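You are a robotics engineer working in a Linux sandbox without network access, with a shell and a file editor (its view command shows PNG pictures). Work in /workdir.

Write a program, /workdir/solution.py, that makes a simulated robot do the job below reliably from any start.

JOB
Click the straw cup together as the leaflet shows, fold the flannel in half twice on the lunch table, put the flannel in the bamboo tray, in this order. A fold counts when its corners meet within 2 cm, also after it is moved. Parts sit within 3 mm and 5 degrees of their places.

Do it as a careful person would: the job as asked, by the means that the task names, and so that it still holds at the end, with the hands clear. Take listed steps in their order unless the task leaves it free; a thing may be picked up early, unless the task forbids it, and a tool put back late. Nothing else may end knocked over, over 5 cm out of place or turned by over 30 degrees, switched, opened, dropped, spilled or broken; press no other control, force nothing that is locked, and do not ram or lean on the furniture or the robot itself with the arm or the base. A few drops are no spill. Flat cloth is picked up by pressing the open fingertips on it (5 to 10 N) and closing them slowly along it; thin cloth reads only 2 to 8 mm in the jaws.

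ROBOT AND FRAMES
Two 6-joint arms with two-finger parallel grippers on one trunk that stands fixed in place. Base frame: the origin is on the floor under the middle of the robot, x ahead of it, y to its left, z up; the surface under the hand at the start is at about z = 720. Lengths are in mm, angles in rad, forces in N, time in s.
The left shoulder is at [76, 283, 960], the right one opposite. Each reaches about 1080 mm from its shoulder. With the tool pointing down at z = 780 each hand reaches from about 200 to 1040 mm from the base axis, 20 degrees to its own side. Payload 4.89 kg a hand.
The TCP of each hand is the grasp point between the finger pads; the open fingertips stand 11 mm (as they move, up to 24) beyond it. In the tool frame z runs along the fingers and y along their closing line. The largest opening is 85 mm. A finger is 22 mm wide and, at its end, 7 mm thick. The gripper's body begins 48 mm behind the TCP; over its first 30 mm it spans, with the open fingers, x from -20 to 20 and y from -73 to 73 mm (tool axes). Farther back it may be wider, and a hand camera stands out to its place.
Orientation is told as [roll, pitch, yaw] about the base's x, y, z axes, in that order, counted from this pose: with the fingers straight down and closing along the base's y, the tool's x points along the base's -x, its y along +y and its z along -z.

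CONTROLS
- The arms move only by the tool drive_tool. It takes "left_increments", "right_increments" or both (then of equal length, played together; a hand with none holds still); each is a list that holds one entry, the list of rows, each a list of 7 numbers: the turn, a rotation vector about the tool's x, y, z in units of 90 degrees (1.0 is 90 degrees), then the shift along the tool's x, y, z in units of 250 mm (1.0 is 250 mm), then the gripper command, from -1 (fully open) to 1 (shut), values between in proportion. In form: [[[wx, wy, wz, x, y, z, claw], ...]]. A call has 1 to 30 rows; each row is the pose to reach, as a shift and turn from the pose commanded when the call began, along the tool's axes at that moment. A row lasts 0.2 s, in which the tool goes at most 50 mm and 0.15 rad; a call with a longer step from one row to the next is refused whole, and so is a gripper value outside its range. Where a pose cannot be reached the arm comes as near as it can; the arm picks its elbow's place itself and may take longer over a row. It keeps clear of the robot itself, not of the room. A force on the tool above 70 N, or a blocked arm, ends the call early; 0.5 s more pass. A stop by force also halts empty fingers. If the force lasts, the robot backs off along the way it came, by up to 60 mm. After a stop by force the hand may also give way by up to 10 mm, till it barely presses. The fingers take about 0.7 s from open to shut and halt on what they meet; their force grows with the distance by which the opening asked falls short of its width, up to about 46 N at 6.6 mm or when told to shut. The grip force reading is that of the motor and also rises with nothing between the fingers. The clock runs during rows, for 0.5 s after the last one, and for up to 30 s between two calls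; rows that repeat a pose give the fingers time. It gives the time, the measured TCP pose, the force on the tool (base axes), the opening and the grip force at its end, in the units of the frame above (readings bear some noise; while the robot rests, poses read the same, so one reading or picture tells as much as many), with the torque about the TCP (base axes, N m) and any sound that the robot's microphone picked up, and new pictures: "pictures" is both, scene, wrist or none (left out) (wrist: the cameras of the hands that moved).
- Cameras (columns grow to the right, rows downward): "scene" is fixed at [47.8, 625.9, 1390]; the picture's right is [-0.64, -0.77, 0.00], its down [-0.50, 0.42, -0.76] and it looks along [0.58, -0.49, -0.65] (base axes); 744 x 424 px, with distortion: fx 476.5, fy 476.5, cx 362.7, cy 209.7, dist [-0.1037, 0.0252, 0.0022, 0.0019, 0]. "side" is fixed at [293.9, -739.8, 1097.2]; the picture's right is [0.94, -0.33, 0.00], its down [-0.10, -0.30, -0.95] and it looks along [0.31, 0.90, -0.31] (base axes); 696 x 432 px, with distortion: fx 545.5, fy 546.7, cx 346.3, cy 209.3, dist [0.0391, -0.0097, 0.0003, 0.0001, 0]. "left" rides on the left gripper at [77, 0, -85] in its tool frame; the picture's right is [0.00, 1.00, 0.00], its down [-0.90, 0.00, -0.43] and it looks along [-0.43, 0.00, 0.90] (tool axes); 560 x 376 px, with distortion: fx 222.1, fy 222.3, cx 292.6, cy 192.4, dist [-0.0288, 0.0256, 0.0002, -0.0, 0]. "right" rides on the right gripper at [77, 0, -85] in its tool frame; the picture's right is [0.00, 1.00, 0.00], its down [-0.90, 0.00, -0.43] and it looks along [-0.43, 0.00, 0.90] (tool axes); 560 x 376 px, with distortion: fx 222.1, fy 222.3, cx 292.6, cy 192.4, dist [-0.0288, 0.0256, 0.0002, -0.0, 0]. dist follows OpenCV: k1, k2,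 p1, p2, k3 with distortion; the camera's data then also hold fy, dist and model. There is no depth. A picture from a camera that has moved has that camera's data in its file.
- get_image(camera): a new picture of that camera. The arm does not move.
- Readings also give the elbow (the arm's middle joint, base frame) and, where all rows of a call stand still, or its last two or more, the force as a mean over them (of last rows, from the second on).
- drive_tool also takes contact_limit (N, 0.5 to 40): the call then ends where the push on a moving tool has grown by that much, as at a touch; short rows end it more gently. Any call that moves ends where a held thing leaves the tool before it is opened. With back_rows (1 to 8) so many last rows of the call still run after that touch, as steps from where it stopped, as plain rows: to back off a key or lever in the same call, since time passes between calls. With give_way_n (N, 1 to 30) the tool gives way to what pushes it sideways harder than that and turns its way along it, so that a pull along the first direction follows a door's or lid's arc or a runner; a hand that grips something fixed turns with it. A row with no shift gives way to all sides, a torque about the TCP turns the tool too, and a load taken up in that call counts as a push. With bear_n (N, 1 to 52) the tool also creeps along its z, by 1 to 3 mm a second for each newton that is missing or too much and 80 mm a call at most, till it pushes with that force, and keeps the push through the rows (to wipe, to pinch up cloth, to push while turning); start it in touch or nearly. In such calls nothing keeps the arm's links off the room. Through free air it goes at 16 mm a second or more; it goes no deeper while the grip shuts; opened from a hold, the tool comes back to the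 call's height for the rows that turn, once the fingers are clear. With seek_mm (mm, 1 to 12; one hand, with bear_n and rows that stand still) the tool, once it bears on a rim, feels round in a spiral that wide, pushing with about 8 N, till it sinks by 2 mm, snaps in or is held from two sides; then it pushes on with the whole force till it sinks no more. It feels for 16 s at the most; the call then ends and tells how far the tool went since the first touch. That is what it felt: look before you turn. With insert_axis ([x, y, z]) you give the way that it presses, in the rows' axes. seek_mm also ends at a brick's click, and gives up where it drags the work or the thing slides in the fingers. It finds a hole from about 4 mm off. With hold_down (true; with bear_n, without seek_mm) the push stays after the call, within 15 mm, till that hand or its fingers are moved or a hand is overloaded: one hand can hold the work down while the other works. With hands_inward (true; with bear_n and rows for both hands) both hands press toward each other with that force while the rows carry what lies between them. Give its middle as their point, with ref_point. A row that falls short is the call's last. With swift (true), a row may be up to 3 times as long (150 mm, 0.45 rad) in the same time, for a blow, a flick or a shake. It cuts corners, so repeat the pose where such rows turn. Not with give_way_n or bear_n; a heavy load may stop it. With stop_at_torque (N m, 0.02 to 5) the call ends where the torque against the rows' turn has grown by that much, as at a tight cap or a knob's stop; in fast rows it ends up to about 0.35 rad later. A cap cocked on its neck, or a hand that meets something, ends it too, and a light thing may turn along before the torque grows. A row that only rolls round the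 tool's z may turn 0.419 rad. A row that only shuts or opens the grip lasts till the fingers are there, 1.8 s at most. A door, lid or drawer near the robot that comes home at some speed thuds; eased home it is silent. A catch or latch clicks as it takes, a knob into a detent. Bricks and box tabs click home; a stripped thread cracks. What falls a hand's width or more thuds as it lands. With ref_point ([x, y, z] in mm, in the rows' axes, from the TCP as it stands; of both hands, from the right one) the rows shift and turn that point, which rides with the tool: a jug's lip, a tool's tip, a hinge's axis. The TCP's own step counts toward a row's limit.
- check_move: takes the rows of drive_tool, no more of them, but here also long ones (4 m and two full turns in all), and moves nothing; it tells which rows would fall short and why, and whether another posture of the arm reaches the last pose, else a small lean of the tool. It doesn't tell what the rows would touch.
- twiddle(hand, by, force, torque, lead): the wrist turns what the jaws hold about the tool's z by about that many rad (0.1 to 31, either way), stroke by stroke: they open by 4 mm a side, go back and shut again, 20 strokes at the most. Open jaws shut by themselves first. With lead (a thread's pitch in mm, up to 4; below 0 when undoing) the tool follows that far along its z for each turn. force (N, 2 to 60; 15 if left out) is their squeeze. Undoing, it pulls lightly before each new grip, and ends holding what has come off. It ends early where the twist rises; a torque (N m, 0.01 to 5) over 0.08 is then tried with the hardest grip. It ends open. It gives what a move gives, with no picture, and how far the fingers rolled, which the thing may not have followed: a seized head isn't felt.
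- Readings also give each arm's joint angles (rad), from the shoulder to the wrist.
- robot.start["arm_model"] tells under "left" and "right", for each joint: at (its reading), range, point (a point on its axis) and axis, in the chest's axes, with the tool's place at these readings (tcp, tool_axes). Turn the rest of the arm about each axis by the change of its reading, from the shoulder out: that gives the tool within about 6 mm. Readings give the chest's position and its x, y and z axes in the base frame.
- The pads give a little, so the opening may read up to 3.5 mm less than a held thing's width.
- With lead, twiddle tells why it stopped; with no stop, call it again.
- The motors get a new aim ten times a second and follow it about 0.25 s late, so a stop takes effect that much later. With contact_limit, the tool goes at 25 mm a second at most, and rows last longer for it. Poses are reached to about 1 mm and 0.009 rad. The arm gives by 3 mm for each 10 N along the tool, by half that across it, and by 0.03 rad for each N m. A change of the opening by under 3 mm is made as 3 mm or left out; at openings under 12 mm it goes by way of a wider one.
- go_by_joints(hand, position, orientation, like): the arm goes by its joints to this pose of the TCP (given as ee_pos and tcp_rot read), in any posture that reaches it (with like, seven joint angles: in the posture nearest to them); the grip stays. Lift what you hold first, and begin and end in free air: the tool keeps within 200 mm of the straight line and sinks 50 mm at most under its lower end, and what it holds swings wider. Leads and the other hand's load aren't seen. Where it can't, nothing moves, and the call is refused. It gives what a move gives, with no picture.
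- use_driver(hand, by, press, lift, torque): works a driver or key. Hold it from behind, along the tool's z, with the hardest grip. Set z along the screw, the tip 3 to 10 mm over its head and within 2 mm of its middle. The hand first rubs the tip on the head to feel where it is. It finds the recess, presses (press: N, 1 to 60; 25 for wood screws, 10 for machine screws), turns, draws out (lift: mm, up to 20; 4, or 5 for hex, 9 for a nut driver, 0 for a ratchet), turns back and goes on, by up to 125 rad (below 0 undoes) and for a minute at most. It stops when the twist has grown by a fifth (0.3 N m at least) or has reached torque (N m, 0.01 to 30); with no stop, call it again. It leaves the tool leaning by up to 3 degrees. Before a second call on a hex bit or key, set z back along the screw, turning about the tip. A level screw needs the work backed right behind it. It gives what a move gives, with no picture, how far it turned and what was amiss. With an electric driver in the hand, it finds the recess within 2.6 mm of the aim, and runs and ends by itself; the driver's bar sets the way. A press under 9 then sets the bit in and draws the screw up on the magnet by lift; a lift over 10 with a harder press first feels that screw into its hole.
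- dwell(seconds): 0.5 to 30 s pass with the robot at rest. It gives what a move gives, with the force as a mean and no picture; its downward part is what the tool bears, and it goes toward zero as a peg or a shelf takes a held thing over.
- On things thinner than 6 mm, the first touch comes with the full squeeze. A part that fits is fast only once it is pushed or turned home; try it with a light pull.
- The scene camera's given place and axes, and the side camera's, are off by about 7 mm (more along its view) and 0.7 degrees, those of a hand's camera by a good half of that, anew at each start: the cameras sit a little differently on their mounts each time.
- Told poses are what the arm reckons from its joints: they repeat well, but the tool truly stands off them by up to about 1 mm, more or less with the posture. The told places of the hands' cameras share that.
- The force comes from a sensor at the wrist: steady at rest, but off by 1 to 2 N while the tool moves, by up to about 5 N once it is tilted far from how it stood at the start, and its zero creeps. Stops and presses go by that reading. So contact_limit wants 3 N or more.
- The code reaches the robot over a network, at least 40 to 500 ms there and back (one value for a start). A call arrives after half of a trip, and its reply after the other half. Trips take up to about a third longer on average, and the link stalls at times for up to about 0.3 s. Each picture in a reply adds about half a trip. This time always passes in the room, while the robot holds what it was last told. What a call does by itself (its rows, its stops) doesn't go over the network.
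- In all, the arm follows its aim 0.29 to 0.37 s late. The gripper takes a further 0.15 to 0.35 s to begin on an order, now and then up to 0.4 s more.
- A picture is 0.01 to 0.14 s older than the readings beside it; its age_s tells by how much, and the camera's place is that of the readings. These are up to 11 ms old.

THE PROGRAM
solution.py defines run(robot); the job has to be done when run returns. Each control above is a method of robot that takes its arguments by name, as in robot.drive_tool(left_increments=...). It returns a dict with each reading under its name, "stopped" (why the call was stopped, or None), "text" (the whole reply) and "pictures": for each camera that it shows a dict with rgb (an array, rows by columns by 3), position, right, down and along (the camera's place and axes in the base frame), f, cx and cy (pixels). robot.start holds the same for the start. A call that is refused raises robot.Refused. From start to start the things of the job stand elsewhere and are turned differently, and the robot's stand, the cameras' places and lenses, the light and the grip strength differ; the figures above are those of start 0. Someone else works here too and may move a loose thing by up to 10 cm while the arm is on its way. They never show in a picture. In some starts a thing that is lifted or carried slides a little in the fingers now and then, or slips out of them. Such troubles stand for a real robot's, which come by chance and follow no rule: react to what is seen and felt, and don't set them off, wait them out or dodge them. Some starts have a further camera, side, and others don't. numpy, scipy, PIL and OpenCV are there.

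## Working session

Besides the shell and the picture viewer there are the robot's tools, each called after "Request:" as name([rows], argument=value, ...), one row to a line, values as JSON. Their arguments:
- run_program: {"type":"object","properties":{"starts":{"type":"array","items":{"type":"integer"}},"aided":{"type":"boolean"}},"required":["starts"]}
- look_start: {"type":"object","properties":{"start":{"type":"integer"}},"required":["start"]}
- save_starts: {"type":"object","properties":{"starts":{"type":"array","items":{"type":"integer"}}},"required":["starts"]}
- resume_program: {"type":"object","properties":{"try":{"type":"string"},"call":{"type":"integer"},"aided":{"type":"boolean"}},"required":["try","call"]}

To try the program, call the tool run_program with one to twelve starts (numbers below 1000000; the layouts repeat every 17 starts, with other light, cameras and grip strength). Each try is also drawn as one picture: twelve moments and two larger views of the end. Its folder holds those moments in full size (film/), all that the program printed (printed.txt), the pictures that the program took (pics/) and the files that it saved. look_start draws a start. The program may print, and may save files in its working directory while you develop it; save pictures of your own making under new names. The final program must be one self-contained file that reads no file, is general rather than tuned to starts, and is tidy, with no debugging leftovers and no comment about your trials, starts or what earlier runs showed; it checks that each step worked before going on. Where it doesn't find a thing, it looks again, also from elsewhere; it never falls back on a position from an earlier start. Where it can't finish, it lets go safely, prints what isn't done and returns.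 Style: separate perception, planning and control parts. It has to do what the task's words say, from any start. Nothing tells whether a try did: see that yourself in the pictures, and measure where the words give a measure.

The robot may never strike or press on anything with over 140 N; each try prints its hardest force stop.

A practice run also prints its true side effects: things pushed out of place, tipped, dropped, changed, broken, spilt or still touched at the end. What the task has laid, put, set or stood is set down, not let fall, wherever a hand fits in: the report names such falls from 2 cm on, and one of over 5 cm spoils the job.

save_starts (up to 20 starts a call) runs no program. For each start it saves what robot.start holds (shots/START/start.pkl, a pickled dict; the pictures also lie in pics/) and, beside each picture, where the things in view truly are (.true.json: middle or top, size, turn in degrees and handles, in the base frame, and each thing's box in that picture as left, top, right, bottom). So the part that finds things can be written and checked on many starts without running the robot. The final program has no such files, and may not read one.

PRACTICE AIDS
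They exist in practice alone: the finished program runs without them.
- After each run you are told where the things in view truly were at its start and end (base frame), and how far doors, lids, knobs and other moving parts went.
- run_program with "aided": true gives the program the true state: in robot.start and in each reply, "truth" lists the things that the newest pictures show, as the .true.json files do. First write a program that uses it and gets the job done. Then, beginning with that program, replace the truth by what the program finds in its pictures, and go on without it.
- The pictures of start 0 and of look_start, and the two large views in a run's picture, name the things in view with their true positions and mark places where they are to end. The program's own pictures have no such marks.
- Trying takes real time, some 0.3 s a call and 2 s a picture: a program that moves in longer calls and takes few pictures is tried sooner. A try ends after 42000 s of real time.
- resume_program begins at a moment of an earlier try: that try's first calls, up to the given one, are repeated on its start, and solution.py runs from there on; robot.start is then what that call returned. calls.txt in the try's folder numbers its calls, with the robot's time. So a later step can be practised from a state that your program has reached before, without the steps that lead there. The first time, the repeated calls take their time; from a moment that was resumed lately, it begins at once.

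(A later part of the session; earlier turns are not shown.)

```bash
cd /workdir; cat src/i_flannel.py; cat src/j_run.py
```

```text
# ---------------------------------------------------------------------------
# The job: the flannel
# ---------------------------------------------------------------------------

class FlannelJob:
    """Both hands spread the flannel and fold it once; the left one folds it again and takes it to the tray."""

    def __init__(self, rig, scene):
        self.rig, self.scene, self.left, self.right = rig, scene, rig.left, rig.right
        self.sides = {rig.left: 1, rig.right: -1}
        self.patch = None           # the flannel as last seen
        self.laid = False           # once it has been, its near hem is the one that hung free
        self.facing = 135.0         # heading from its middle to where its four corners meet once it is folded

    def spot(self, ahead, aside=0.0, z=0.0):
        """A place counted from the table's edge and the middle of the free strip."""
        return np.array([self.scene.edge + ahead, self.scene.cloth_line + aside, z])

    def park(self, arm):
        side = self.sides[arm]
        place = self.spot(200, 308, 250) if arm is self.left else self.spot(170, -452, 260)
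        if side * (arm.aim.place[1] - place[1]) < -30 or arm.aim.place[2] < TRAVEL_LEVEL:
            arm.go(*arm.over_to(Way(place, pointing_down(0), WIDE_OPEN)))

    def look_down(self, arm, place, height):
        self.park(self.right if arm is self.left else self.left)
        return arm.look(*arm.over_to(camera_on(place, height, arm.base), 150))

    def observe(self, arm, near, level=3.0, height=420.0):
        """Find the whole flannel, from above; level is how high its outline lies."""
        for shift in (0, 0, 0, 200 * Y, -400 * Y):
            patch = find_flannel(self.look_down(arm, near + shift, height), self.scene.edge, level)
            if patch and patch.whole:
                self.patch = patch
                return patch
            near, height = patch.centre if patch else near + shift, min(height + 35, 470)
        raise Trouble('the flannel is not to be seen as a whole')

    def feel_heights(self, arm, pinch):
        """Touch down with one fingertip after the other; gives the heights of the inner and the outer one."""
        def touch(inner, outer):
            start = replace(pinch, lean=30).pose(inner, outer, pinch.opening)
            arm.go(start._replace(opening=pinch.opening), step=10)
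            if not arm.touch(start.place - 35 * Z, 3.5, step=3):
                raise Trouble('the fingers met nothing where the flannel should be')
            return np.array([inner, outer]) + arm.tcp[2] - start.place[2]

        inner, _ = touch(pinch.thickness + 14, 22)
        _, outer = touch(inner + 14, min(inner - pinch.thickness, 5) + 6)
        return inner, outer

    def find_footing(self, arm, pinch, steps):
        """Feel the heights; where the outer finger lands on the board or on the cloth, step off it."""
        inner, outer = self.feel_heights(arm, pinch)
        for _ in range(steps):
            if outer > 1.7:
                arm.shift(15 * Z)
                if self.scene.inset(pinch.spot + (pinch.opening + 7) * pinch.outward)[0] > -15:
                    pinch.opening -= 6
                else:
                    pinch.spot = pinch.spot + 7 * pinch.outward
                inner, outer = self.feel_heights(arm, pinch)
        if outer > (2.5 if steps else BOARD_THICKNESS + 3):
            raise Trouble('the outer finger does not get down to the table')
        return inner, outer

    def pinch(self, pinches, force=10.0, steps=2):
        """Set the open fingers on the cloth and close them along it; gives the height of the cloth's top."""
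        drive = self.rig.drive
        drive({arm: arm.over_to(p.pose(p.thickness + 30, 38, p.opening)._replace(opening=p.opening), 130)
               for arm, p in pinches.items()})
        heights = {arm: self.find_footing(arm, p, steps) for arm, p in pinches.items()}
        drive({arm: pinches[arm].closing(inner - GIVE * force - .7, outer - GIVE * force)
               for arm, (inner, outer) in heights.items()}, hold=1, lenient=True)
        drive({arm: [Way(arm.aim.place + 15 * Z)] for arm in pinches}, step=10)
        self.check_hold(*pinches)
        return max(inner for inner, _ in heights.values())

    @staticmethod
    def hold(*arms):
        return min(arm.gap for arm in arms) > .6

    def check_hold(self, *arms):
        if not self.hold(*arms):
            raise Trouble('the flannel is not between the fingers')

    def slide(self, arm, start, goal, spin=0.0):
        """Push the cloth over the table under the open fingertips."""
        arm.go(*arm.over_to(Way(at(start, 75), pointing_down(70), WIDE_OPEN)))
        if not arm.touch(at(start, 8), 4):
            raise Trouble('the fingers met nothing where the flannel should be')
        z = arm.tcp[2] - 1.5
        arm.go(Way(at(start, z)), Way(at(goal, z), pointing_down(70 + spin)), Way(at(goal, z + 4)), step=20)
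        arm.shift(50 * Z)

    def corners_to_lift(self):
        """Two neighbouring corners, the right one first, after bringing them within reach of both hands."""
        tray = self.find_tray() if self.laid else None
        self.observe(self.left, self.patch.centre if self.patch else self.spot(250, 128))
        goal = self.spot(180, -27)
        for remaining in (3, 2, 1, 0):
            pairs = self.patch.corner_pairs(-X if self.laid else X)
            if not pairs:
                raise Trouble('the flannel shows no two corners')
            right, left = sorted(pairs[0], key=lambda tip: tip.place[1])
            askew = heading(left.place - right.place) - 90
            crowding = max(0, FINGER_ROOM - beyond_rim(left.place, tray)) if tray else 0
            if not remaining or abs(askew) < 50 and distance(self.patch.centre, goal) < 90 and not crowding:
                return right, left
            if abs(askew) < 50 and crowding:
                self.slide(self.left, self.patch.centre, self.patch.centre - (crowding + 12) * Y)
            else:
                self.slide(self.left, self.patch.centre, goal, np.clip(-askew, -45, 45))
            self.observe(self.left, goal + 25 * X, height=380)

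    def lay_out(self):
        """Lift the flannel by two corners, let it hang out and draw it flat onto the table."""
        drive = self.rig.drive
        tips = self.corners_to_lift()
        self.park(self.left)
        for arm in (self.right, self.left):
            self.pinch({arm: corner_pinch(tips, self.patch.centre, self.sides[arm], arm.base)}, 9, steps=0)
        drive({arm: [Way(at(arm.aim.place, 160), pointing_down(arm.yaw)),
                     Way(self.spot(155, side * 95, 350), pointing_down(-70 * side))]
               for arm, side in self.sides.items()}, step=35)
        drive({arm: [Way(self.spot(155, side * 165, 350))] for arm, side in self.sides.items()},
              step=3, contact_limit=3)
        self.check_hold(*self.sides)
        drive({arm: laying_ways(self.scene, arm.tcp[1] - 3 * side, side) for arm, side in self.sides.items()}, step=28)
        drive({arm: smoothing_ways(arm.aim, side) for arm, side in self.sides.items()}, step=20)
        self.laid = True

    def lies_neatly(self, folds):
        """Look whether the flannel lies as it should after so many folds."""
        ahead, aside, level, height = ((225, -12, 3, 420), (95, 110, 5, 330), (105, 105, 12, 300))[folds]
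        return self.observe(self.right, self.spot(ahead, aside), level, height).is_neat(folds)

    def keep_to_the_strip(self):
        """Draw a flat flannel that has come to lie near the board or the tray back to the middle."""
        astray = self.scene.cloth_line - self.patch.centre[1]
        if abs(astray) > ASTRAY:
            start = self.patch.centre + np.sign(astray) * .4 * CLOTH_SIDE * Y
            self.slide(self.right, start, start + astray * Y)
            if not self.lies_neatly(0):
                raise Trouble('the flannel does not lie flat')

    def turn_over(self, folds):
        """Carry out the hands' parts in a fold."""
        self.pinch({arm: fold.pinch for arm, fold in folds.items()}, 11)
        self.rig.drive({arm: fold.over() for arm, fold in folds.items()}, step=20)
        if not self.hold(*folds):
            self.rig.drive({arm: fold.back() for arm, fold in folds.items()}, step=20)
        self.check_hold(*folds)
        self.rig.drive({arm: fold.out() for arm, fold in folds.items()}, step=20)

    def fold_once(self):
        """Carry the far hem over onto the near one."""
        self.keep_to_the_strip()
        self.turn_over({arm: first_fold(self.patch.corners(), side) for arm, side in self.sides.items()})

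    def fold_again(self):
        """Carry the strip's right end over onto its left end."""
        self.park(self.right)
        self.turn_over({self.left: second_fold(self.patch)})

    def fold(self):
        """Lay out, fold and fold again; a look after each step tells whether to go on, repeat it or begin anew."""
        steps, done = (self.lay_out, self.fold_once, self.fold_again), 0
        for _ in range(9):
            with suppress(Trouble):
                persist(self.rig, steps[done], 1)
            done = next((count for count in (done + 1, done) if count and self.lies_neatly(count - 1)), 0)
            if done == len(steps):
                return
        raise Trouble('it does not come to lie neatly')

    def find_tray(self):
        near = self.spot(235, 338, TRAY_RIM)
        for shift, height in ((0, 400), (-60 * X, 440), (80 * Y + 60 * X, 440)):
            view = self.look_down(self.left, near + shift, height)
            tray = find_rectangle([view], (TRAY_SIDE,) * 2, near, 180)
            if tray:
                return tray
        raise Trouble('the tray is nowhere to be seen')

    def scoop_up(self):
        """Get all four layers of the packet's open corner between the fingers; gives the scoop and its level."""
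        arm = self.left
        for remaining in (2, 1, 0):
            self.park(self.right)
            scoop = corner_scoop(self.patch, self.facing)
            level = self.pinch({arm: scoop}) - 1.5
            arm.go(scoop.leaning(at(scoop.spot, level + 25), CARRYING_LEAN, 16), step=10, hold=1)
            if arm.gap > FOUR_LAYERS or not remaining:
                return scoop, level
            arm.go(*scoop.letting_go(at(scoop.spot, level + 4)), step=20)
            self.observe(self.right, self.patch.centre, 12, 300)

    def carry_to_tray(self):
        """Draw the packet by its open corner, so that the layers cannot shift there, into the tray; gives the tray."""
        arm = self.left
        tray = self.find_tray()
        scoop, level = self.scoop_up()
        drag, out, facing = drag_to_tray(scoop, level, self.patch.centre, tray)
        arm.go(*drag, step=22)
        self.check_hold(arm)
        arm.go(*out, step=20)
        self.facing, tray = facing, self.find_tray()
        if beyond_rim(self.observe(arm, tray.centre, 12, 300).centre, tray) > -20:
            raise Trouble('the flannel does not come to lie in the tray')
        return tray

    def put_in_tray(self):
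        tray = persist(self.rig, self.carry_to_tray, 3, lambda: self.observe(self.left, self.patch.centre, 12, 300))
        if beyond_rim(self.patch.border, tray) > 15:
            raise Trouble('the flannel hangs over the rim')
        if not self.patch.is_neat(2):
            raise Trouble('the flannel has come apart on the way')


# ---------------------------------------------------------------------------
# The whole job
# ---------------------------------------------------------------------------

def run(robot):
    rig, scene = Rig(robot), Scene()
    lookout = Lookout(rig, scene)
    cup, flannel = CupJob(rig, scene, lookout), FlannelJob(rig, scene)
    steps = (('find the things', lookout.survey, 2, True),
             ('clear the holder out of the way', cup.clear_the_strip, 1, True),
             ('click the cup together', cup.assemble, 1, False),
             ('fold the flannel twice', flannel.fold, 1, True),
             ('put the flannel in the tray', flannel.put_in_tray, 1, True))
    rig.left.go(*rig.left.over_to(Way(np.array([560.0, 330, 335]), pointing_down(0), WIDE_OPEN)), lenient=True)
    for index, (name, step, tries, needed_later) in enumerate(steps):
        try:
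            persist(rig, step, tries)
        except Trouble as trouble:
            print(f'Not done: {name} ({trouble}).')
            if needed_later:
                for later in steps[index + 1:]:
                    print(f'Not done: {later[0]}.')
                return
```

```bash
cd /workdir; cat src/f_clothplan.py; cat tmp/var.py; cat tmp/build.py
```

```text
# ---------------------------------------------------------------------------
# Planning: the flannel
# ---------------------------------------------------------------------------

def fingertips_at(place, axes, gap, side=None):
    """The pose that puts the middle of the fingertips, or the pad of the finger on one side, at a place."""
    if side is not None:
        place = place - axes[:, 1] * np.sign(axes[:, 1] @ side) * gap / 2
    return Way(place - axes[:, 2] * finger_reach(gap), axes)


@dataclass
class Pinch:
    """Open fingers for the cloth: the inner one pins it at a spot, the outer one turns its edge up."""
    spot: np.ndarray
    outward: np.ndarray
    yaw: float
    opening: float
    thickness: float    # by how much the inner finger is likely to stand higher
    lean: float = 30.0  # the most that the wrist leans

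    def turned(self, angle):
        return replace(self, outward=turn(Z, angle) @ self.outward, yaw=self.yaw + angle)

    def leaning(self, place, lean, gap):
        """The hand with the inner fingertip at a place and the wrist leaned outward."""
        return fingertips_at(place, leaned(pointing_down(self.yaw), self.outward, lean), gap, -self.outward)

    def pose(self, inner, outer, gap):
        """The hand with its fingertips at these heights, as far as a moderate lean allows."""
        lean = np.degrees(np.arcsin(np.clip((inner - outer) / (gap + 7), -1, 1))).clip(-self.lean, self.lean)
        return self.leaning(at(self.spot, inner), lean, gap)

    def closing(self, inner, outer):
        """Rows that shut the fingers with their tips kept at these heights.

        They go slowly, so that the inner one stays on its spot however much they lag behind the arm.
        """
        steps = int(self.opening / 3.2)
        asked = np.repeat(np.linspace(self.opening, 0, steps + 1), 2)
        asked[-4:] = 0      # a last short step would be left out
        actual = self.opening * (1 - (np.arange(len(asked)) - 1.5) / (2 * steps))
        return [self.pose(inner, outer, gap)._replace(opening=order)
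                for order, gap in zip(asked, actual.clip(min(self.thickness, 11), self.opening))]

    def opening_up(self, place, lean, gap, opening):
        """Rows that open the fingers with the inner one kept at a place."""
        asked = list(np.linspace(gap + 4, opening, 5)) + [opening] * 2
        return [self.leaning(place + .05 * i * Z, lean, actual)._replace(opening=order)
                for i, (order, actual) in enumerate(zip(asked, [gap] + asked))]

    def letting_go(self, place):
        """The ways that leave the cloth at a place."""
        return (self.opening_up(place, CARRYING_LEAN, 12, 70)
                + [self.leaning(place + 50 * Z, CARRYING_LEAN, 70)])


def corner_pinch(tips, centre, side, base):
    """Along the diagonal of the right (side -1) or left (1) one of two corners.

    Of the two ways to hold the hand, it takes the one that leaves the corner untwisted when the cloth is laid.
    """
    tip = tips[side > 0]
    inward = unit(tip.inward + unit(centre - tip.place))
    hem_is_far = np.cross(tips[1].place - tips[0].place, centre - tips[0].place)[2] > 0
    yaw = heading(inward) + 90 * side * (1 if hem_is_far else -1)
    if abs(wrap(yaw - heading(tip.place - base))) > 155:
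        yaw += 180
    return Pinch(tip.place + CORNER_FLAP * inward, -inward, yaw, CORNER_FLAP + 22, thickness=5)


def laying_ways(scene, y, side):
    """One hand's way to lower the hanging cloth past the table's edge and draw it flat onto the top.

    side is 1 for the left hand and -1 for the right one.
    """
    course = ((-20, 330, 90, 0), (-20, 210, 90, 0), (75, 180, 80, 0), (190, 100, 65, 0),
              (268, 65, 50, 0), (320, 58, 45, 0), (308, 34, 45, 8))
    return [Way(np.array([scene.edge + ahead, y - side * slack, z]), pointing_down(-side * yaw))
            for ahead, z, yaw, slack in course]


def smoothing_ways(held, side):
    """From the end of the laying: the fingers open, and the inner one strokes the corner out flat."""
    outward = towards(45 * side)
    return ([Way(held.place + (8 + i) * outward, None, 24) for i in range(3)]
            + [Way(held.place + away * outward + up * Z) for away, up in ((20, -2.5), (55, -2.5), (60, 90))])


class Fold:
    """One hand's part in a fold that brings a place on the cloth's edge to a goal.

    The fingers take a flap there, at a slant to the fold's direction. At the goal the rear finger pins the
    cloth while the front one lets the flap drop; then the rear one brushes over it.
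    """

    def __init__(self, start, goal, flap, slant, thickness, wanted_yaw, arch):
        outward, self.onward = towards(heading(start - goal) + slant), towards(heading(goal - start) - slant)
        self.pinch = Pinch(start - flap * outward, outward, nearest_yaw(outward, wanted_yaw), flap + 12, thickness, 7)
        self.end = at(goal - flap * self.onward, 3 + 1.5 * thickness)
        self.flap, self.spin, self.arch = flap, -2 * slant, arch

    def over(self):
        """The arch to just above the goal."""
        pinch, ways = self.pinch, []
        for t, offset in zip(np.linspace(0, 1, 9)[1:], self.arch):
            place = at(pinch.spot + (self.end - pinch.spot) * (1 - np.cos(np.pi * t)) / 2, self.end[2]) + offset
            lean = (1 - t) * pinch.lean - t * PINNING_LEAN
            ways.append(pinch.turned(self.spin * t).leaning(place, lean, pinch.thickness))
        return ways

    def back(self):
        """The arch the other way, to where it began."""
        return self.over()[-2::-1] + [self.pinch.pose(15, 15, self.pinch.thickness)]

    def out(self):
        """Pin, open slowly, brush and rise."""
        gap, wide = self.pinch.thickness, self.flap + 12
        hand, pin = replace(self.pinch.turned(self.spin), outward=self.onward), self.end - gap * self.onward
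        asked = np.r_[0, 0, 0, np.arange(gap + 3.5, wide, 3.5), wide, wide]
        lift = np.r_[6, 2, np.zeros(len(asked) - 2)]
        rows = [hand.leaning(pin + z * Z, PINNING_LEAN, max(actual, gap))._replace(opening=order)
                for order, actual, z in zip(asked, np.r_[0, asked], lift)]
        return rows + [hand.leaning(pin + away * self.flap * self.onward + up * Z, PINNING_LEAN, wide)
                       for away, up in ((0, 11 + 1.2 * gap), (.9, 13 + 1.2 * gap), (.9, 90))]


def aimed(corners, place, aim):
    """A place shifted by an aim: toward the robot and to the left, along the cloth's sides."""
    leftward = unit(corners[0] - corners[1])
    return place + aim[0] * np.cross(Z, leftward) + aim[1] * leftward


def first_fold(corners, side):
    """For the left (side 1) or the right (-1) hand: the far hem goes onto the near one."""
    near, far = (corners[0], corners[3]) if side > 0 else (corners[1], corners[2])
    arch = np.outer(FIRST_ARCH, Z) - side * np.outer(BOW[side], Y)
    return Fold(far, aimed(corners, near, FIRST_FOLD_AIM[side]), FIRST_FLAP, side * 45, 4, -70 * side, arch)


def second_fold(strip):
    """The strip's right end goes onto its left end."""
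    corners = [strip.outermost(towards(strip.heading + side * 135), 6) for side in (1, -1)]
    left, right = (aimed(corners, corner, (-SECOND_HOLD, 0)) for corner in corners)
    return Fold(right, aimed(corners, left, SECOND_FOLD_AIM), SECOND_FLAP, 0, 8, 0, np.outer(SECOND_ARCH, Z))


def corner_scoop(patch, facing):
    """The scoop along the packet's diagonal at the corner where the flannel's four corners meet."""
    outward = towards(facing + wrap(patch.heading + 45 - facing, 90))
    spot = patch.outermost(outward, 16) - SCOOP_DEPTH * outward
    return Pinch(spot, outward, nearest_yaw(outward, 0), WIDE_OPEN, thickness=18)


def beyond_rim(points, tray):
    """How far the outermost of these points lies outside the tray."""
    return np.abs((points - tray.centre) @ turn(Z, tray.heading))[..., :2].max() - TRAY_SIDE / 2


def drag_to_tray(scoop, z, packet_centre, tray):
    """The way that draws the packet, corner first, into the tray; the way out; the corner's heading then."""
    start, facing = at(scoop.spot, 0), heading(scoop.outward)
    course = heading(tray.centre - packet_centre)
    arrival = course + wrap(tray.heading + 45 - course, 90)
    end = at(tray.centre, 0) + turn(Z, arrival - facing) @ (start - packet_centre)
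    lead = distance(start, end) / 2.5
    knots = np.array([start, start + lead * towards((course + facing) / 2), end - lead * towards(arrival), end])
    drag = []
    for t in np.linspace(0, 1, 13)[1:]:
        place = np.array([(1 - t) ** 3, 3 * (1 - t) ** 2 * t, 3 * (1 - t) * t ** 2, t ** 3]) @ knots
        lift = min(CARRYING_HEIGHT, 25 + 1.5 * distance(place, start), RELEASE_LIFT + distance(place, end))
        turned = scoop.turned(wrap(arrival - facing) * min(1, 1.25 * t))
        drag.append(turned.leaning(at(place, z + lift), CARRYING_LEAN, 16))
    return drag, turned.letting_go(at(end, z + RELEASE_LIFT)), arrival



_CAP = 800
_PEEK = {'carry_to_tray'}
def _variant(k):
    v = 'LM'[k % 2]
    globals().update(dict(L=dict(CARRYING_HEIGHT=42), M=dict(CARRYING_HEIGHT=75))[v], FOUR_LAYERS=8.5)
    log('VAR', k, v)
import glob,sys
src=''.join(open(f).read() for f in sorted(glob.glob('/workdir/src/[a-y]_*.py')))
for extra in sys.argv[1:]: src+=open(f'/workdir/tmp/{extra}.py').read()
open('/workdir/solution.py','w').write(src); compile(src,'solution.py','exec'); print(len(src.split('\n')),'lines')
```

```bash
cd /workdir; cat src/g_control.py; cat src/d_table.py
```

```text
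# ---------------------------------------------------------------------------
# Control
# ---------------------------------------------------------------------------

class Arm:
    """One arm: its readings, the pose last commanded, and its simple moves."""

    def __init__(self, rig, side):
        self.rig, self.side, self.camera = rig, side, Camera()
        self.base = at(rig.robot.start['arm_model'][side]['point'][0], 0)
        self.aim = Way(self.tcp, self.tool_axes, WIDE_OPEN)

    def reading(self, name):
        return np.array(self.rig.readings[f'{self.side}_{name}'], float)

    @property
    def tcp(self):
        return self.reading('ee_pos') - self.rig.table_height * Z

    @property
    def tool_axes(self):
        return Rotation.from_euler('xyz', self.reading('tcp_rot')).as_matrix() @ pointing_down(0)

    @property
    def gap(self):
        return float(self.reading('finger_gap'))

    @property
    def force(self):
        return self.reading('contact_force')

    @property
    def laden(self):
        return self.gap > 1.5 and self.reading('grip_force') > 4

    @property
    def yaw(self):
        return attitude(self.aim.axes, heading(self.aim.place - self.base))[1]

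    def take_pose_as_aim(self):
        self.aim = Way(self.tcp, self.tool_axes, self.aim.opening)

    def row(self, way):
        turning = Rotation.from_matrix(self.aim.axes.T @ way.axes).as_rotvec() / (np.pi / 2)
        shift = (way.place - self.aim.place) @ self.aim.axes / 250
        return [float(v) for v in (*turning, *shift, np.clip(1 - 2 * way.opening / WIDE_OPEN, -1, 1))]

    def between(self, start, end, count):
        """Poses from one to another, turning the way that the wrist's last joint allows."""
        (lean, yaw), (last_lean, last_yaw) = (attitude(w.axes, heading(w.place - self.base)) for w in (start, end))
        return [Way(start.place + t * (end.place - start.place),
                    Rotation.from_rotvec(lean + t * (last_lean - lean)).as_matrix()
                    @ pointing_down(yaw + t * (last_yaw - yaw)), end.opening)
                for t in np.arange(1, count + 1) / count]

    def rows_needed(self, start, end, step):
        axes = [start.axes] + [way.axes for way in self.between(start, end, 6)]
        turning = 6 * max(Rotation.from_matrix(a.T @ b).magnitude() for a, b in zip(axes, axes[1:]))
        return max(1, int(np.ceil(max(np.linalg.norm(end.place - start.place) / step, turning / .135))))

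    def can_reach(self, *ways):
        rows, start = [], self.aim
        for way in ways:
            way = way._replace(opening=self.aim.opening)
            rows += [self.row(w) for w in self.between(start, way, 4)]
            start = way
        return 'short' not in self.rig.robot.check_move(**{f'{self.side}_increments': [rows]})['text']

    def go(self, *ways, **options):
        return self.rig.drive({self: ways}, **options)

    def look(self, *ways, **options):
        """Move, come to rest and take a picture."""
        self.go(*(ways or [Way()]), hold=2, pictures='wrist', **options)
        return View(self.rig.pictures[self.side], self.camera, self.rig.table_height,
                    self.tcp, self.tool_axes, self.gap)

    def risen(self, level):
        return within_reach(self.aim._replace(place=at(self.aim.place, max(level, self.aim.place[2]))), self.base)

    def over_to(self, way, level=TRAVEL_LEVEL):
        """The ways that rise to a level, cross, and come down to a pose, or as near to it as the arm reaches."""
        level = max(level, min(self.aim.place[2], way.place[2]))
        above = way._replace(place=at(way.place, max(level, way.place[2])))
        return [self.risen(level), within_reach(above, self.base), within_reach(way, self.base)]

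    def shift(self, by, **options):
        return self.go(Way(self.aim.place + by), **options)

    def touch(self, place, force, step=4):
        """Move toward a place; tells whether something was met on the way."""
        return self.go(Way(place), step=step, contact_limit=force)

    def centre(self, point, target):
        """Bring a point of the tool frame exactly above a target."""
        for _ in range(3):
            error = (target - self.tcp - self.tool_axes @ point) * [1, 1, 0]
            if np.linalg.norm(error) < .25:
                break
            self.shift(error, hold=1)

    def press(self, force, resting, until):
        """Push down, by steps, till the force has grown this much or a condition holds; then ease off."""
        start = self.tcp[2]
        for share in (.5, .8, 1, 1, 1):
            missing = share * force - (self.force[2] - resting)
            if until() or start - self.tcp[2] > 9 or (share == 1 and missing < 2):
                break
            self.shift(-GIVE * abs(self.aim.axes[2, 2]).clip(.5) * max(missing, 2) * Z, step=3, hold=1)
        for _ in range(3):
            if self.force[2] - resting > 4:
                self.shift(GIVE * (self.force[2] - resting) * Z)

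    def tap_for_hole(self, rim):
        """Set a long part down at ever more places around, where dragging its tip would only swing it.

        rim is the hand's level when the tip meets the rim.
        """
        middle = self.aim.place
        around = [radius * towards(angle) for radius, count in ((1.8, 6), (3.6, 12)) for angle in np.arange(count) * 360 / count]
        for offset in [0 * X] + around:
            self.go(Way(at(self.aim.place, rim + 4)), Way(at(middle + offset, rim + 4)), hold=1)
            if not self.touch(at(middle + offset, rim - 10), 3.5, step=1.5):
                return

    def feel_for_hole(self):
        self.go(Way(), hold=2, bear_n=12, seek_mm=4, insert_axis=[float(v) for v in -Z @ self.aim.axes])
        self.shift(Z * GIVE * max(self.force[2], 0))
        self.take_pose_as_aim()

    def let_go(self):
        """Set down whatever the fingers hold, open them and rise."""
        if self.aim.opening == WIDE_OPEN and self.tcp[2] > TRAVEL_LEVEL:
            return
        self.take_pose_as_aim()
        if self.laden:
            self.go(Way(at(self.aim.place, 28)), step=4, contact_limit=5, lenient=True)
        self.go(Way(opening=min(self.gap + 24, WIDE_OPEN)), hold=2, lenient=True)
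        self.go(self.risen(TRAVEL_LEVEL), step=25, lenient=True)


class Rig:
    """The robot: plays ways as rows, for one arm or both together."""

    def __init__(self, robot):
        self.robot, self.readings, self.pictures = robot, robot.start, {}
        self.table_height, self.clicks = TABLE_HEIGHT, 0
        self.left, self.right = Arm(self, 'left'), Arm(self, 'right')

    def set_table_level(self, z):
        self.table_height += z
        for arm in (self.left, self.right):
            arm.aim = arm.aim._replace(place=arm.aim.place - z * Z)

    def drive(self, paths, step=45, hold=0, pictures=None, lenient=False, **options):
        """Tells whether the move was stopped; a stop that the options do not ask for is a Trouble."""
        poses = {arm: [arm.aim] for arm in paths}
        for ways in zip(*paths.values()):
            ends = {arm: Way(*(old if new is None else new for old, new in zip(poses[arm][-1], way)))
                    for arm, way in zip(paths, ways)}
            count = max(arm.rows_needed(poses[arm][-1], ends[arm], step) for arm in paths)
            for arm in paths:
                poses[arm] += arm.between(poses[arm][-1], ends[arm], count)
        poses = {arm: rows[1:] + rows[-1:] * hold for arm, rows in poses.items()}
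        while any(poses.values()):
            count = min(self._rows_for_a_call(arm, rows) for arm, rows in poses.items())
            wanted = {'pictures': pictures} if pictures and all(len(rows) == count for rows in poses.values()) else {}
            stopped = self._play({arm: rows[:count] for arm, rows in poses.items()}, lenient, **options, **wanted)
            loosened = re.search(r'row (\d+).*left the tool', str(stopped))
            if loosened:        # whether the hold is lost is told by the opening, after the move
                return self.drive({arm: rows[max(int(loosened[1]) - 1, 0):] for arm, rows in poses.items()},
                                  step, 0, pictures, lenient, **options)
            if stopped and not (options or lenient):
                raise Trouble(f'a move was stopped: {stopped}')
            if stopped:
                return True
            poses = {arm: rows[count:] for arm, rows in poses.items()}
        return False

    @staticmethod
    def _rows_for_a_call(arm, rows):
        turned = [Rotation.from_matrix(arm.aim.axes.T @ way.axes).magnitude() for way in rows[:30]]
        return next((i for i, angle in enumerate(turned) if angle > 2.9), len(turned))

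    def _play(self, poses, lenient, **options):
        rows = {f'{arm.side}_increments': [[arm.row(way) for way in ways]] for arm, ways in poses.items()}
        try:
            reply = self.robot.drive_tool(**rows, **options)
        except self.robot.Refused as refusal:
            raise Trouble(f'a move was refused: {refusal}') from refusal
        self.readings, self.pictures = reply, reply.get('pictures', {})
        self.clicks += any(sound in str(reply.get('heard', '')) for sound in ('snap', 'click'))
        for arm, ways in poses.items():
            arm.aim = ways[-1]
        short = [arm for arm in poses if f'{arm.side} hand out of reach' in reply['text']]
        for arm in poses:
            adrift = np.linalg.norm(arm.force) < 2.5 and np.linalg.norm(arm.tcp - arm.aim.place) > 2
            if reply['stopped'] or short or adrift:
                arm.take_pose_as_aim()
        if short and not lenient:
            raise Trouble(f'the {short[0].side} hand does not reach')
        return reply['stopped'] or bool(short)


def persist(rig, step, tries, recover=None):
    """Run a step till it ends without a Trouble; after each one the hands let go, and recover prepares the next try."""
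    for attempt in range(tries):
        try:
            if attempt and recover:
                recover()
            return step()
        except Trouble:
            for arm in (rig.left, rig.right):
                arm.let_go()
            if attempt == tries - 1:
                raise


# ---------------------------------------------------------------------------
# Perception: table, board, tray and flannel
# ---------------------------------------------------------------------------

Rectangle = namedtuple('Rectangle', 'centre heading corners')
Tip = namedtuple('Tip', 'place inward fault')


def seen_from_above(view, image, centre, size, step, angle=0):
    """The image laid out on the level of centre (rows along angle), where it is valid, and the places."""
    rows, columns = (np.arange(-s / 2, s / 2 + step / 2, step) for s in size)
    places = centre + rows[:, None, None] * towards(angle) + columns[None, :, None] * towards(angle + 90)
    pixels = view.project(places).astype(np.float32)
    laid_out = cv2.remap(image.astype(np.float32), pixels, None, cv2.INTER_LINEAR)
    valid = cv2.remap(view.clear.astype(np.float32), pixels, None, cv2.INTER_LINEAR) > .99
    return laid_out, valid, places


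def find_table_edge(view):
    """x of the table's near edge, where the dark floor meets the light top; or None."""
    light, valid, places = seen_from_above(view, view.value, at((400, view.eye[1]), 0), (500, 700), 1)
    rows = np.flatnonzero(valid.mean(1) > .5)
    if len(rows) < 120:
        return None
    profile = np.array([np.percentile(light[r][valid[r]], 65) for r in rows])
    rise = np.convolve(profile, np.r_[np.ones(50), np.full(6, 9), np.full(6, -9), -np.ones(50)] / 104, 'valid')
    return float(places[rows[np.argmax(rise) + 56], 0, 0]) if rise.max() > .15 else None


def find_rectangle(views, sides, near, spread):
    """The rectangle with these sides whose edges show best within spread of a place; or None."""
    step, best, best_score = 2.5, None, .42
    half = np.round(np.array(sides) / 2 / step).astype(int)
    size = [2 * spread + 1.2 * max(sides)] * 2
    for angle in np.arange(0, 90 if sides[0] == sides[1] else 180, 2.5):
        strength, seen = np.zeros(2, object), 0
        for view in views:
            tone, valid, places = seen_from_above(view, np.log(view.rgb.mean(2) + .05), near, size, step, angle)
            valid = cv2.erode(valid.astype(np.float32), np.ones((5, 5)))
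            slopes = [np.abs(cv2.Sobel(tone, cv2.CV_32F, k, 1 - k)) / 8 for k in (0, 1)]
            for k in (0, 1):
                strength[k] = strength[k] + np.clip((slopes[k] - slopes[1 - k]) / .05, 0, 1) * valid
            seen = seen + valid
        scores = []
        for k in (0, 1):
            box = (int(1.7 * half[1 - k]) | 1, 3)[::1 - 2 * k]
            line = cv2.blur(strength[k], box) / np.maximum(cv2.blur(seen, box), .35)
            scores += [np.roll(line, s * half[k], k) for s in (1, -1)]
        score = np.sqrt(np.clip(scores, 0, 1)).mean(0) ** 2 * (np.linalg.norm(places - near, axis=-1) < spread)
        if score.max() > best_score:
            centre = places.reshape(-1, 3)[np.argmax(score)]
            corners = [centre + a * sides[0] / 2 * towards(angle) + b * sides[1] / 2 * towards(angle + 90)
                       for a, b in ((1, 1), (-1, 1), (-1, -1), (1, -1))]
            best, best_score = Rectangle(centre, float(angle), np.array(corners)), score.max()
    return best


class Patch:
    """The flannel's outline as seen from above."""

    def __init__(self, border, whole):
        self.border, self.whole = border, whole
        flat = border[:, :2].astype(np.float32)
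        moments = cv2.moments(flat)
        self.area = moments['m00']
        self.centre = np.array([moments['m10'] / self.area, moments['m01'] / self.area, 0])
        _, self.extents, angle = cv2.minAreaRect(flat)
        self.heading = wrap(angle, 90)

    def corners(self):
        """Near left, near right, far right and far left corner, from lines through its four sides."""
        tips = [self.border[np.argmax(self.border @ towards(self.heading + a))] for a in (135, -135, -45, 45)]
        lines = []
        for a, b in zip(tips, np.roll(tips, -1, 0)):
            length, way = distance(a, b), unit(b - a)
            along, off = (self.border - a) @ way, (self.border - a) @ np.cross(Z, way)
            on_side = (along > .08 * length) & (along < .92 * length) & (np.abs(off) < 35)
            if on_side.sum() < 10:
                return np.array(tips)
            dx, dy, x, y = cv2.fitLine(self.border[on_side, :2].astype(np.float32), cv2.DIST_L1, 0, .01, .01).ravel()
            lines.append((dy, -dx, dx * y - dy * x))
        crossings = np.cross(np.roll(lines, 1, 0), lines)
        return crossings / (crossings[:, 2:] + 1e-12) * [1, 1, 0]

    def outermost(self, outward, depth):
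        """The tip of the outline in a direction; sideways it is the middle of all within a depth of that."""
        reach = self.border @ outward
        middle = self.border[reach > reach.max() - depth].mean(0)
        return middle + (reach.max() - middle @ outward) * outward

    def sides(self):
        """Lengths of the near, right, far and left side."""
        corners = self.corners()
        return np.linalg.norm(np.roll(corners, -1, 0) - corners, axis=1)

    def raggedness(self):
        """How far the outline strays from its four straight sides."""
        corners = self.corners()
        polygon = corners[:, :2].astype(np.float32)
        strays = [abs(cv2.pointPolygonTest(polygon, (float(x), float(y)), True)) for x, y, _ in self.border[::4]]
        return max(max(strays), max(np.linalg.norm(self.border - c, axis=1).min() for c in corners))

    def is_neat(self, folds):
        """Tells whether it is the outline of the whole cloth, folded in half so many times."""
        share, sides = self.area / CLOTH_SIDE ** 2, self.sides()
        if folds == 0:
            return share > .92 and np.abs(sides - CLOTH_SIDE).max() < 25 and self.raggedness() < 22
        if folds == 1:
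            return share < .6 and np.all(np.abs(sides - CLOTH_SIDE * np.array([1.02, .49] * 2)) < [32, 19] * 2)
        return .2 < share < .34 and max(self.extents) < .66 * CLOTH_SIDE

    def tips(self, arm_length=40):
        """Pointed places of the outline; a true corner has little fault: straight arms, nearly square."""
        count = len(self.border)
        k = int(arm_length * count / np.linalg.norm(np.diff(self.border, axis=0), axis=1).sum())
        before, after = (unit(np.roll(self.border, shift, 0) - self.border) for shift in (k, -k))
        inward = unit(before + after)
        opening = np.degrees(np.arccos((before * after).sum(1).clip(-1, 1)))
        polygon, found = self.border[:, :2].astype(np.float32), []
        for i in np.argsort(opening)[:(opening < 135).sum()]:
            probe = self.border[i] + 8 * inward[i]
            if (cv2.pointPolygonTest(polygon, (float(probe[0]), float(probe[1])), False) > 0
                    and all(distance(self.border[i], t.place) > 45 for t in found)):
                bend = sum(np.std((self.border[(i + sign * np.arange(k)) % count] - self.border[i])
                                  @ np.cross(Z, way[i])) for sign, way in ((-1, before), (1, after)))
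                found.append(Tip(self.border[i], inward[i], 8 * bend + max(0, abs(opening[i] - 82) - 15)))
        return found

    def hem_length(self, a, b):
        """The shorter way round the outline's hull between two places."""
        hull = cv2.convexHull(self.border[:, :2].astype(np.float32))[:, 0]
        walked = np.r_[0, np.cumsum(np.linalg.norm(np.roll(hull, -1, 0) - hull, axis=1))]
        start, end = (walked[np.argmin(np.linalg.norm(hull - p[:2], axis=1))] for p in (a, b))
        return abs(wrap(end - start, walked[-1]))

    def corner_pairs(self, side):
        """Pairs of tips, those first that may be the two ends of one hem and lie toward a side."""
        def doubt(pair):
            surplus = self.hem_length(pair[0].place, pair[1].place) - CLOTH_SIDE
            return max(2 * surplus, -.25 * surplus) + sum(t.fault - .1 * t.place @ side for t in pair)

        return sorted((pair for pair in combinations(self.tips(), 2)
                       if distance(pair[0].place, pair[1].place) > 90), key=doubt)


def find_flannel(view, table_edge, level=3.0):
    """The largest patch in the flannel's colour on the table; or None."""
    smooth = cv2.GaussianBlur(view.rgb, (0, 0), .7)
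    yellow = (1 - smooth[..., 2] / np.maximum(smooth[..., 1], .02)) * ((view.hue > 15) & (view.hue < 68))
    laid_out, valid, places = seen_from_above(view, yellow * (view.value > .25),
                                              at((table_edge + 225, view.eye[1]), level), (490, 1100), 1)
    core = cv2.erode(((laid_out > .44) & valid).astype(np.uint8), np.ones((15, 15))) > 0
    if core.sum() < 2500:
        return None
    threshold = (np.median(laid_out[core]) + np.median(laid_out[valid & (laid_out < .4) & (laid_out > .05)])) / 2
    mask = cv2.morphologyEx(((laid_out > threshold) & valid).astype(np.uint8), cv2.MORPH_OPEN,
                            cv2.getStructuringElement(cv2.MORPH_ELLIPSE, (7, 7)))
    borders = cv2.findContours(mask, cv2.RETR_EXTERNAL, cv2.CHAIN_APPROX_NONE)[0]
    columns, rows = max(borders, key=cv2.contourArea)[:, 0].T
    at_limit = cv2.erode(valid.astype(np.uint8), np.ones((7, 7)))[rows, columns] == 0
    return Patch(places[rows, columns] * [1, 1, 0], whole=at_limit.sum() < 10)
```

```bash
cd /workdir; cat tmp/dbg.py; cat tmp/nocup.py; cat tmp/peek.py; cat tmp/pk4.py; cat tmp/fs2.py; cat tmp/st.py; cat tmp/ed.py
```

```text
# ======== debugging tail ========
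import time as _time, builtins as _b, traceback as _tb
np.set_printoptions(precision=1, suppress=True, linewidth=250)
_T = {}; _T0 = _time.time(); _RIG = []
_TN = dict(holder='holder', liner='liner', band='band', lid='lid', straw='blue', mouthpiece='mouth', cover='green')
def log(*a):
    with open('log.txt', 'a') as f: _b.print(*a, file=f)
def _truth(n):
    return next((t for k, t in _T.items() if n in k), None)
def _l(v, d=1): return np.round(np.asarray(v, float), d).tolist()
def _fmt(x):
    if isinstance(x, Kind): return x.name
    if isinstance(x, Body):
        t = _truth(_TN[x.kind.name]); s = f'{x.kind.name} mid {_l(x.middle)} ax {_l(x.axis, 3)}'
        if t and np.linalg.norm(x.foot) > 250:
            s += f" ERR {_l(x.point(36 if x.kind is HOLDER else x.kind.height / 2) - np.array(t['centre']) + 720 * Z)} tilt {x.tilt:.0f}/{t['tilt']}"
        return s
    if isinstance(x, Way): return f'Way({_l(x.place)} yaw {attitude(x.axes, 0)[1]:.0f} lean {angle_between(-Z, x.axes[:, 2]):.0f})'
    if isinstance(x, Patch): return f'Patch(whole {x.whole} area {x.area / 292 ** 2:.3f} c {_l(x.centre[:2], 0)} hd {x.heading:.1f} sides {_l(x.sides(), 0)} rag {x.raggedness():.0f} corners {_l(x.corners()[:, :2], 0)} tips {_l([x.outermost(towards(x.heading + a), 6)[:2] for a in (135, -135, -45, 45)])})'
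    if isinstance(x, Rectangle): return f'Rect({_l(x.centre)} {x.heading})'
    if isinstance(x, Tip): return f'Tip({_l(x.place[:2], 0)} {heading(x.inward):.0f} f{x.fault:.0f})'
    if isinstance(x, (tuple, list)): return '(' + ', '.join(_fmt(y) for y in x) + ')'
    if isinstance(x, np.ndarray): return str(_l(x))
    if isinstance(x, float): return f'{x:.2f}'
    if isinstance(x, Arm): return x.side
    if isinstance(x, (int, bool, str, type(None), np.bool_)): return str(x)
    return '.'
def _cloth(tag):
    t = _truth('flannel')
    if t:
        C = np.array(t['own_corners']); log(f'   CLOTH {tag}', _l(C - 720 * Z, 0), 'open', t['lies_open'], 'top', t['top_z'] - 720, 'c', t['centre'][:2], 'max', round(max(distance(a, b) for a in C for b in C)))
def _trace(owner, name, after=None):
    f = owner[name] if isinstance(owner, dict) else getattr(owner, name)
    def g(*a, **k):
        if not isinstance(owner, dict): log(f'>> {name}', *(_fmt(x) for x in a[1:]))
        try: r = f(*a, **k)
        except Trouble as e:
            log(f'!! {name}: {e}'); raise
        if r is not None or isinstance(owner, dict): log(f'<< {name}', _fmt(a[0]) if isinstance(owner, dict) else '', _fmt(r))
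        if after: after(a, r)
        return r
    if isinstance(owner, dict): owner[name] = g
    else: setattr(owner, name, g)
_play = Rig._play
def _play2(s, poses, lenient, **o):
    r = _play(s, poses, lenient, **o); R = s.readings
    for t in R.get('truth', []): _T[t['name']] = t
    extra = ' | '.join(l for l in R['text'].split('\n') if not any(k in l.split(':')[0] for k in ('time_s', 'ee_pos', 'tcp_rot', 'contact_force', 'mean force', 'ft_torque', 'finger_gap', 'grip_force', 'joint angles', 'elbow', 'joints allow', 'chest', 'stops so far', 'stopped')))
    for a, w in poses.items():
        log(f"   {R['time_s']} {a.side[0]} n{len(w)} {_l(w[-1].place)} > {_l(a.tcp)} y{a.yaw:.0f} l{angle_between(-Z, a.tool_axes[:, 2]):.0f} F{_l(a.force)} g{a.gap}/{R[a.side + '_grip_force']}", *o.values(), str(r or '')[:75], extra)
    return r
Rig._play = _play2
def _parts(a, r):
    for n, k in _TN.items():
        t = _truth(k)
        if t: log('   TRUE', n, _l(np.array(t['centre']) - 720 * Z, 0), t['yaw'], t['tilt'], _l(np.array(t['foot_top_z']) - 720, 0))
def _one(a, r):
    k = a[1].kind if isinstance(a[1], Body) else a[1]; arm = a[0].arm
    if isinstance(r, Body): log('   HELD', _fmt(r.carried(arm.tcp, arm.tool_axes)))
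    else: log('   SEEN', _fmt(a[0].scene.bodies[k]))
def _surveyed(a, r):
    s = a[0].scene; t = _truth('lunch'); log('   EDGE', s.edge, t and s.edge - t['top'][0], 'board', _fmt(s.board), _truth('board') and _truth('board')['centre'], 'mount', _l(a[0].arm.camera.mount * [1, 1, 1, 57, 57, 57], 2), 'table', a[0].rig.table_height)
    for b in s.bodies.values(): log('   SEEN', _fmt(b))
_ag = agreement
def _ag2(b, views, lowest=None):
    import sys
    r = _ag(b, views, lowest)
    if sys._getframe(1).f_code.co_name in ('sight_cup', 'is_still_there'): log(f'   AGREE {r:.2f}', _fmt(b))
    return r
agreement = _ag2
for _n in ('search', 'search_seated', 'find_flannel', 'find_rectangle'): _trace(globals(), _n)
_trace(Lookout, 'survey', _surveyed); _trace(Lookout, 'take_stock', _surveyed); _trace(CupJob, 'bring_over_cup', _one); _trace(CupJob, 'assemble', _parts); _trace(Lookout, 'sight_cup', _one); _trace(CupJob, 'aim_straw', _one)
for _n in ('look_closely', 'search_widely'): _trace(Lookout, _n)
for _n in ('reach_for', 'move_holder', 'pick_up', 'lower_into_cup', 'press_from_above', 'add', 'take_back', 'lay_aside'): _trace(CupJob, _n)
for _n in ('let_go', 'feel_for_hole', 'tap_for_hole', 'press'): _trace(Arm, _n)
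_trace(FlannelJob, 'observe', lambda a, r: _cloth('seen'))
for _n in ('corners_to_lift', 'lay_out', 'keep_to_the_strip', 'lies_neatly', 'slide', 'carry_to_tray', 'fold_once', 'fold_again', 'put_in_tray', 'feel_heights', 'pinch'): _trace(FlannelJob, _n)
_trace(FlannelJob, 'find_tray', lambda a, r: log('   TRUE tray', _truth('bamboo') and (_truth('bamboo')['centre'], _truth('bamboo')['yaw'] % 90)))
_run = run
def run(robot):
    for t in robot.start.get('truth', []): _T[t['name']] = t
    try: _MAIN(robot)
    except Exception: log(_tb.format_exc()); raise
    finally: log('REAL', round(_time.time() - _T0))
_MAIN = _run


_HOLD = [[649,-45],[673,-20],[623,-55],[764,-62],[733,-114],[703,-32],[713,-18],[690,-163],[749,29],[707,-201],[752,-77],[714,-121],[682,9],[603,-72],[623,-136],[709,-54]]
def _layout():
    c = _truth('holder')['centre'][:2]; d = [distance(c, h) for h in _HOLD]
    return int(np.argmin(d)) if min(d) < 5 else 16
class _Cap(BaseException): pass
_play3 = Rig._play
def _play4(s, *a, **k):
    if s.readings['time_s'] > _CAP: log('!! CAP'); raise _Cap()
    return _play3(s, *a, **k)
Rig._play = _play4
_CAP = 480
def _MAIN(robot):
    if not _T:
        globals()['_CAP'] = 1e9; return _run(robot)
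    CupJob.assemble = lambda s: None
    _variant(_layout())
    try: _run(robot)
    except _Cap: pass

def _fn():
    import sys
    fn = []; f = sys._getframe()
    while f: fn.append(f.f_code.co_name); f = f.f_back
    return set(fn)
_play5 = Rig._play
def _play6(s, poses, lenient, **o):
    fn = _fn()
    on = _T and fn & _PEEK and not {'look_down', 'feel_heights', 'park'} & fn and 'pictures' not in o
    if on: o['pictures'] = 'wrist'
    r = _play5(s, poses, lenient, **o)
    if on and any('flannel' in t['name'] for t in s.readings.get('truth', [])): _cloth('peek')
    return r
Rig._play = _play6
_rfc = Rig._rows_for_a_call
def _rfc2(arm, rows):
    fn = _fn(); n = _rfc(arm, rows)
    return min(n, 7) if _T and 'fold_once' in fn and 'turn_over' in fn and 'pinch' not in fn else n
Rig._rows_for_a_call = staticmethod(_rfc2)
def _rfc3(arm, rows):
    fn = _fn(); n = _rfc2(arm, rows)
    return min(n, 7) if _T and 'carry_to_tray' in fn and not {'pinch', 'look_down', 'park'} & fn and len(rows) > 10 else n
Rig._rows_for_a_call = staticmethod(_rfc3)
import sys,glob,re,numpy as np
# carry: corners [bottom,2nd,3rd,top] relative to the hand: along outward, sideways (to the far left), z
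for d in sorted(glob.glob(f'/workdir/runs/{sys.argv[1]}_start*')):
    if len(sys.argv)>2 and d.split('start')[1] not in sys.argv[2:]: continue
    L=open(d+'/log.txt').read().split('\n'); stage=None; print(d[-3:],[l for l in L if l.startswith('VAR')][0])
    for l in L:
        m=re.match(r'>> (lay_out|fold_once|fold_again|put_in_tray)',l)
        if m: stage=m[1]
        if re.match(r'   [\d.]+ l n',l) and (stage!='put_in_tray' or '85.' not in l.split(' g')[1][:4]): P=np.array(eval(re.search(r'> (\[.*?\])',l)[1])); g=re.search(r' g([\d.]+/[\d.]+)',l)[1]; yaw=float(re.search(r' y(-?\d+)',l)[1]); ln=re.search(r' l(\d+) ',l)[1]
        if l.startswith('   CLOTH'):
            C=np.array(eval(re.search(r'\[\[.*?\]\]',l)[0]))
            if stage=='lay_out': c0=C.mean(0); idx=[int(np.argmax((C-c0)@d)) for d in ([-1,1,0],[1,1,0],[1,-1,0],[-1,-1,0])]
            elif stage=='put_in_tray':
                C=C[idx]; a=np.radians(yaw+90); R=np.array([[np.cos(a),np.sin(a),0],[np.sin(a),-np.cos(a),0],[0,0,1]]).T
                f=lambda v:' '.join(f'{x:4.0f}' for x in v)
                c=np.r_[eval(re.search(r' c (\[.*?\])',l)[1]),0]
                print(f"  {l.split()[1]} g{g:10} z{P[2]:4.0f} y{yaw:4.0f} l{ln:2} B {f((C[0]-P*[1,1,0])@R)} | "+' | '.join(f((k-C[0])@R) for k in C[1:]),'| c',f(((c-P)@R)[:2]))
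import sys,glob,re,numpy as np
for d in sorted(glob.glob(f'/workdir/runs/{sys.argv[1]}_start*')):
    L=open(d+'/log.txt').read().split('SIDEVIEW')[0].split('\n'); out=[]; stage=None; prev=''; var=''
    for l in L:
        if l.startswith('VAR'): var=re.sub(r"[{}' ]|FIRST_FOLD_|CORNER_","",l[4:])
        m=re.match(r'>> (spread|lay_out|fold_once|tuck_in|fold_again|put_in_tray)',l)
        if l.startswith('>> pinch') and stage=='tuck_in': m=[0,'fold_again']
        elif l.startswith('>> fold_again') and '>> tuck_in' in L: m=None
        if l.startswith('>> slide') and stage=='fold_once': out.append('SLIDE')
        if m: stage=m[1].replace('lay_out','spread'); out.append('\n   '+stage[:6]+':'); first=True
        if not stage: continue
        if l.startswith('<< feel'): out.append('f'+'/'.join(f'{float(x):.0f}' for x in re.findall(r'-?\d+\.\d+',l)))
        if l.startswith('<< pinch'): out.append('g'+re.search(r' g([\d.]+)/',prev)[1])
        if l.startswith('!! ') and not l.startswith('!! pinch'): out.append('!!'+l.split(':')[-1][-22:])
        if re.match(r'   [\d.]+ [lr] n',l): prev=l
        if l.startswith('<< observe'): obs=l
        if l.startswith('   CLOTH seen'):
            C=np.array(eval(re.search(r'\[\[.*?\]\]',l)[0])); top=re.search(r'top ([\d.]+)',l)[1]; op=re.search(r'open ([\d.]+)',l)[1]
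            sides=re.search(r'sides (\[.*?\]) rag (\d+)',obs); s=str([int(x) for x in eval(sides[1])]).replace(' ','')+'r'+sides[2]
            if stage=='spread':
                c0=C.mean(0); idx=[int(np.argmax((C-c0)@d)) for d in ([1,1,0],[1,-1,0],[-1,-1,0],[-1,1,0])]
                if int(sys.argv[1])<23: idx=idx[::-1]
            else: C=C[idx]
            if stage=='spread' or float(op)>.8: out.append(f'({op} y{C[:,1].mean():.0f} t{top[:-2]}'+(f' {s}' if float(op)>.8 else '')+')')
            elif stage in('fold_once','tuck_in'): out.append(f'z{C[0,2]:.0f},{C[1,2]:.0f} g{C[3,0]-C[0,0]:.0f},{C[2,0]-C[1,0]:.0f} s{C[0,1]-C[3,1]:.0f},{C[1,1]-C[2,1]:.0f} t{top[:-2]} {s}')
            elif stage=='put_in_tray' and first and int(sys.argv[1])<24: first=False
            else:
                c=np.array(eval(re.search(r' c (\[.*?\])',l)[1])); n=C[:,:2].mean(0)-c; a=np.arctan2(n[1],n[0])-np.radians(135)
                D=(C[[0,1,2],:2]-C[3,:2])@np.array([[np.cos(a),-np.sin(a)],[np.sin(a),np.cos(a)]])*[-1,1]
                out.append(f"MAX {l.split('max ')[1]} {str(D.round().astype(int).tolist()).replace(' ','')} z{str(C[[3,0,1,2],2].astype(int).tolist()).replace(' ','')} t{top[:-2]} {s}")
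    print(d.split('/')[-1],var,' '.join(out))
import sys,subprocess,re,numpy as np
T=[];R=[];M=[];names=[]
for b in sys.argv[1:]:
    for blk in subprocess.run(['python3','tmp/fs2.py',b],capture_output=True,text=True).stdout.split(b+'_start')[1:]:
        f=lambda k:[(int(m[1]),np.array(eval(m[2]))) for l in blk.split('\n') if l.strip().startswith(k) for m in re.finditer(r'MAX (\d+) (\[\[.*?\]\])',l)]
        t,r=f('fold_a'),f('put_in')
        if t and r and t[-1][0]<45 and r[-1][0]<60: T.append(t[-1][1]);R.append(r[-1][1]);M.append((t[-1][0],r[-1][0]));names.append(blk.split('\n')[0])
        else: print('odd',blk[:4])
T,R,M=map(np.array,(T,R,M)); np.set_printoptions(precision=1,suppress=True)
V=np.array([n.split()[-1][-1] if len(n.split())>1 and n.split()[-1][-1].isalpha() else '-' for n in names])
for v in sorted(set(V)):
    s=V==v; print('variant',v,'n',s.sum(),'ok',(M[s].max(1)<=20).sum(),M[s].T.tolist())
    for n,A in(('table',T[s]),('tray ',R[s]),('delta',R[s]-T[s])): print('  ',n,A.mean(0).round(1).tolist(),'sd',A.std(0).round(1).tolist())
def sub(f,a,b,n=1):
    f='/workdir/'+f; s=open(f).read(); assert s.count(a)>=1,(f,a); assert n is None or s.count(a)==n,(f,a,s.count(a)); open(f,'w').write(s.replace(a,b))
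def cut(f,a,b,new):
    f='/workdir/'+f; s=open(f).read(); i=s.index(a); j=s.index(b,i+1) if b else len(s); open(f,'w').write(s[:i]+new+s[j:])
```

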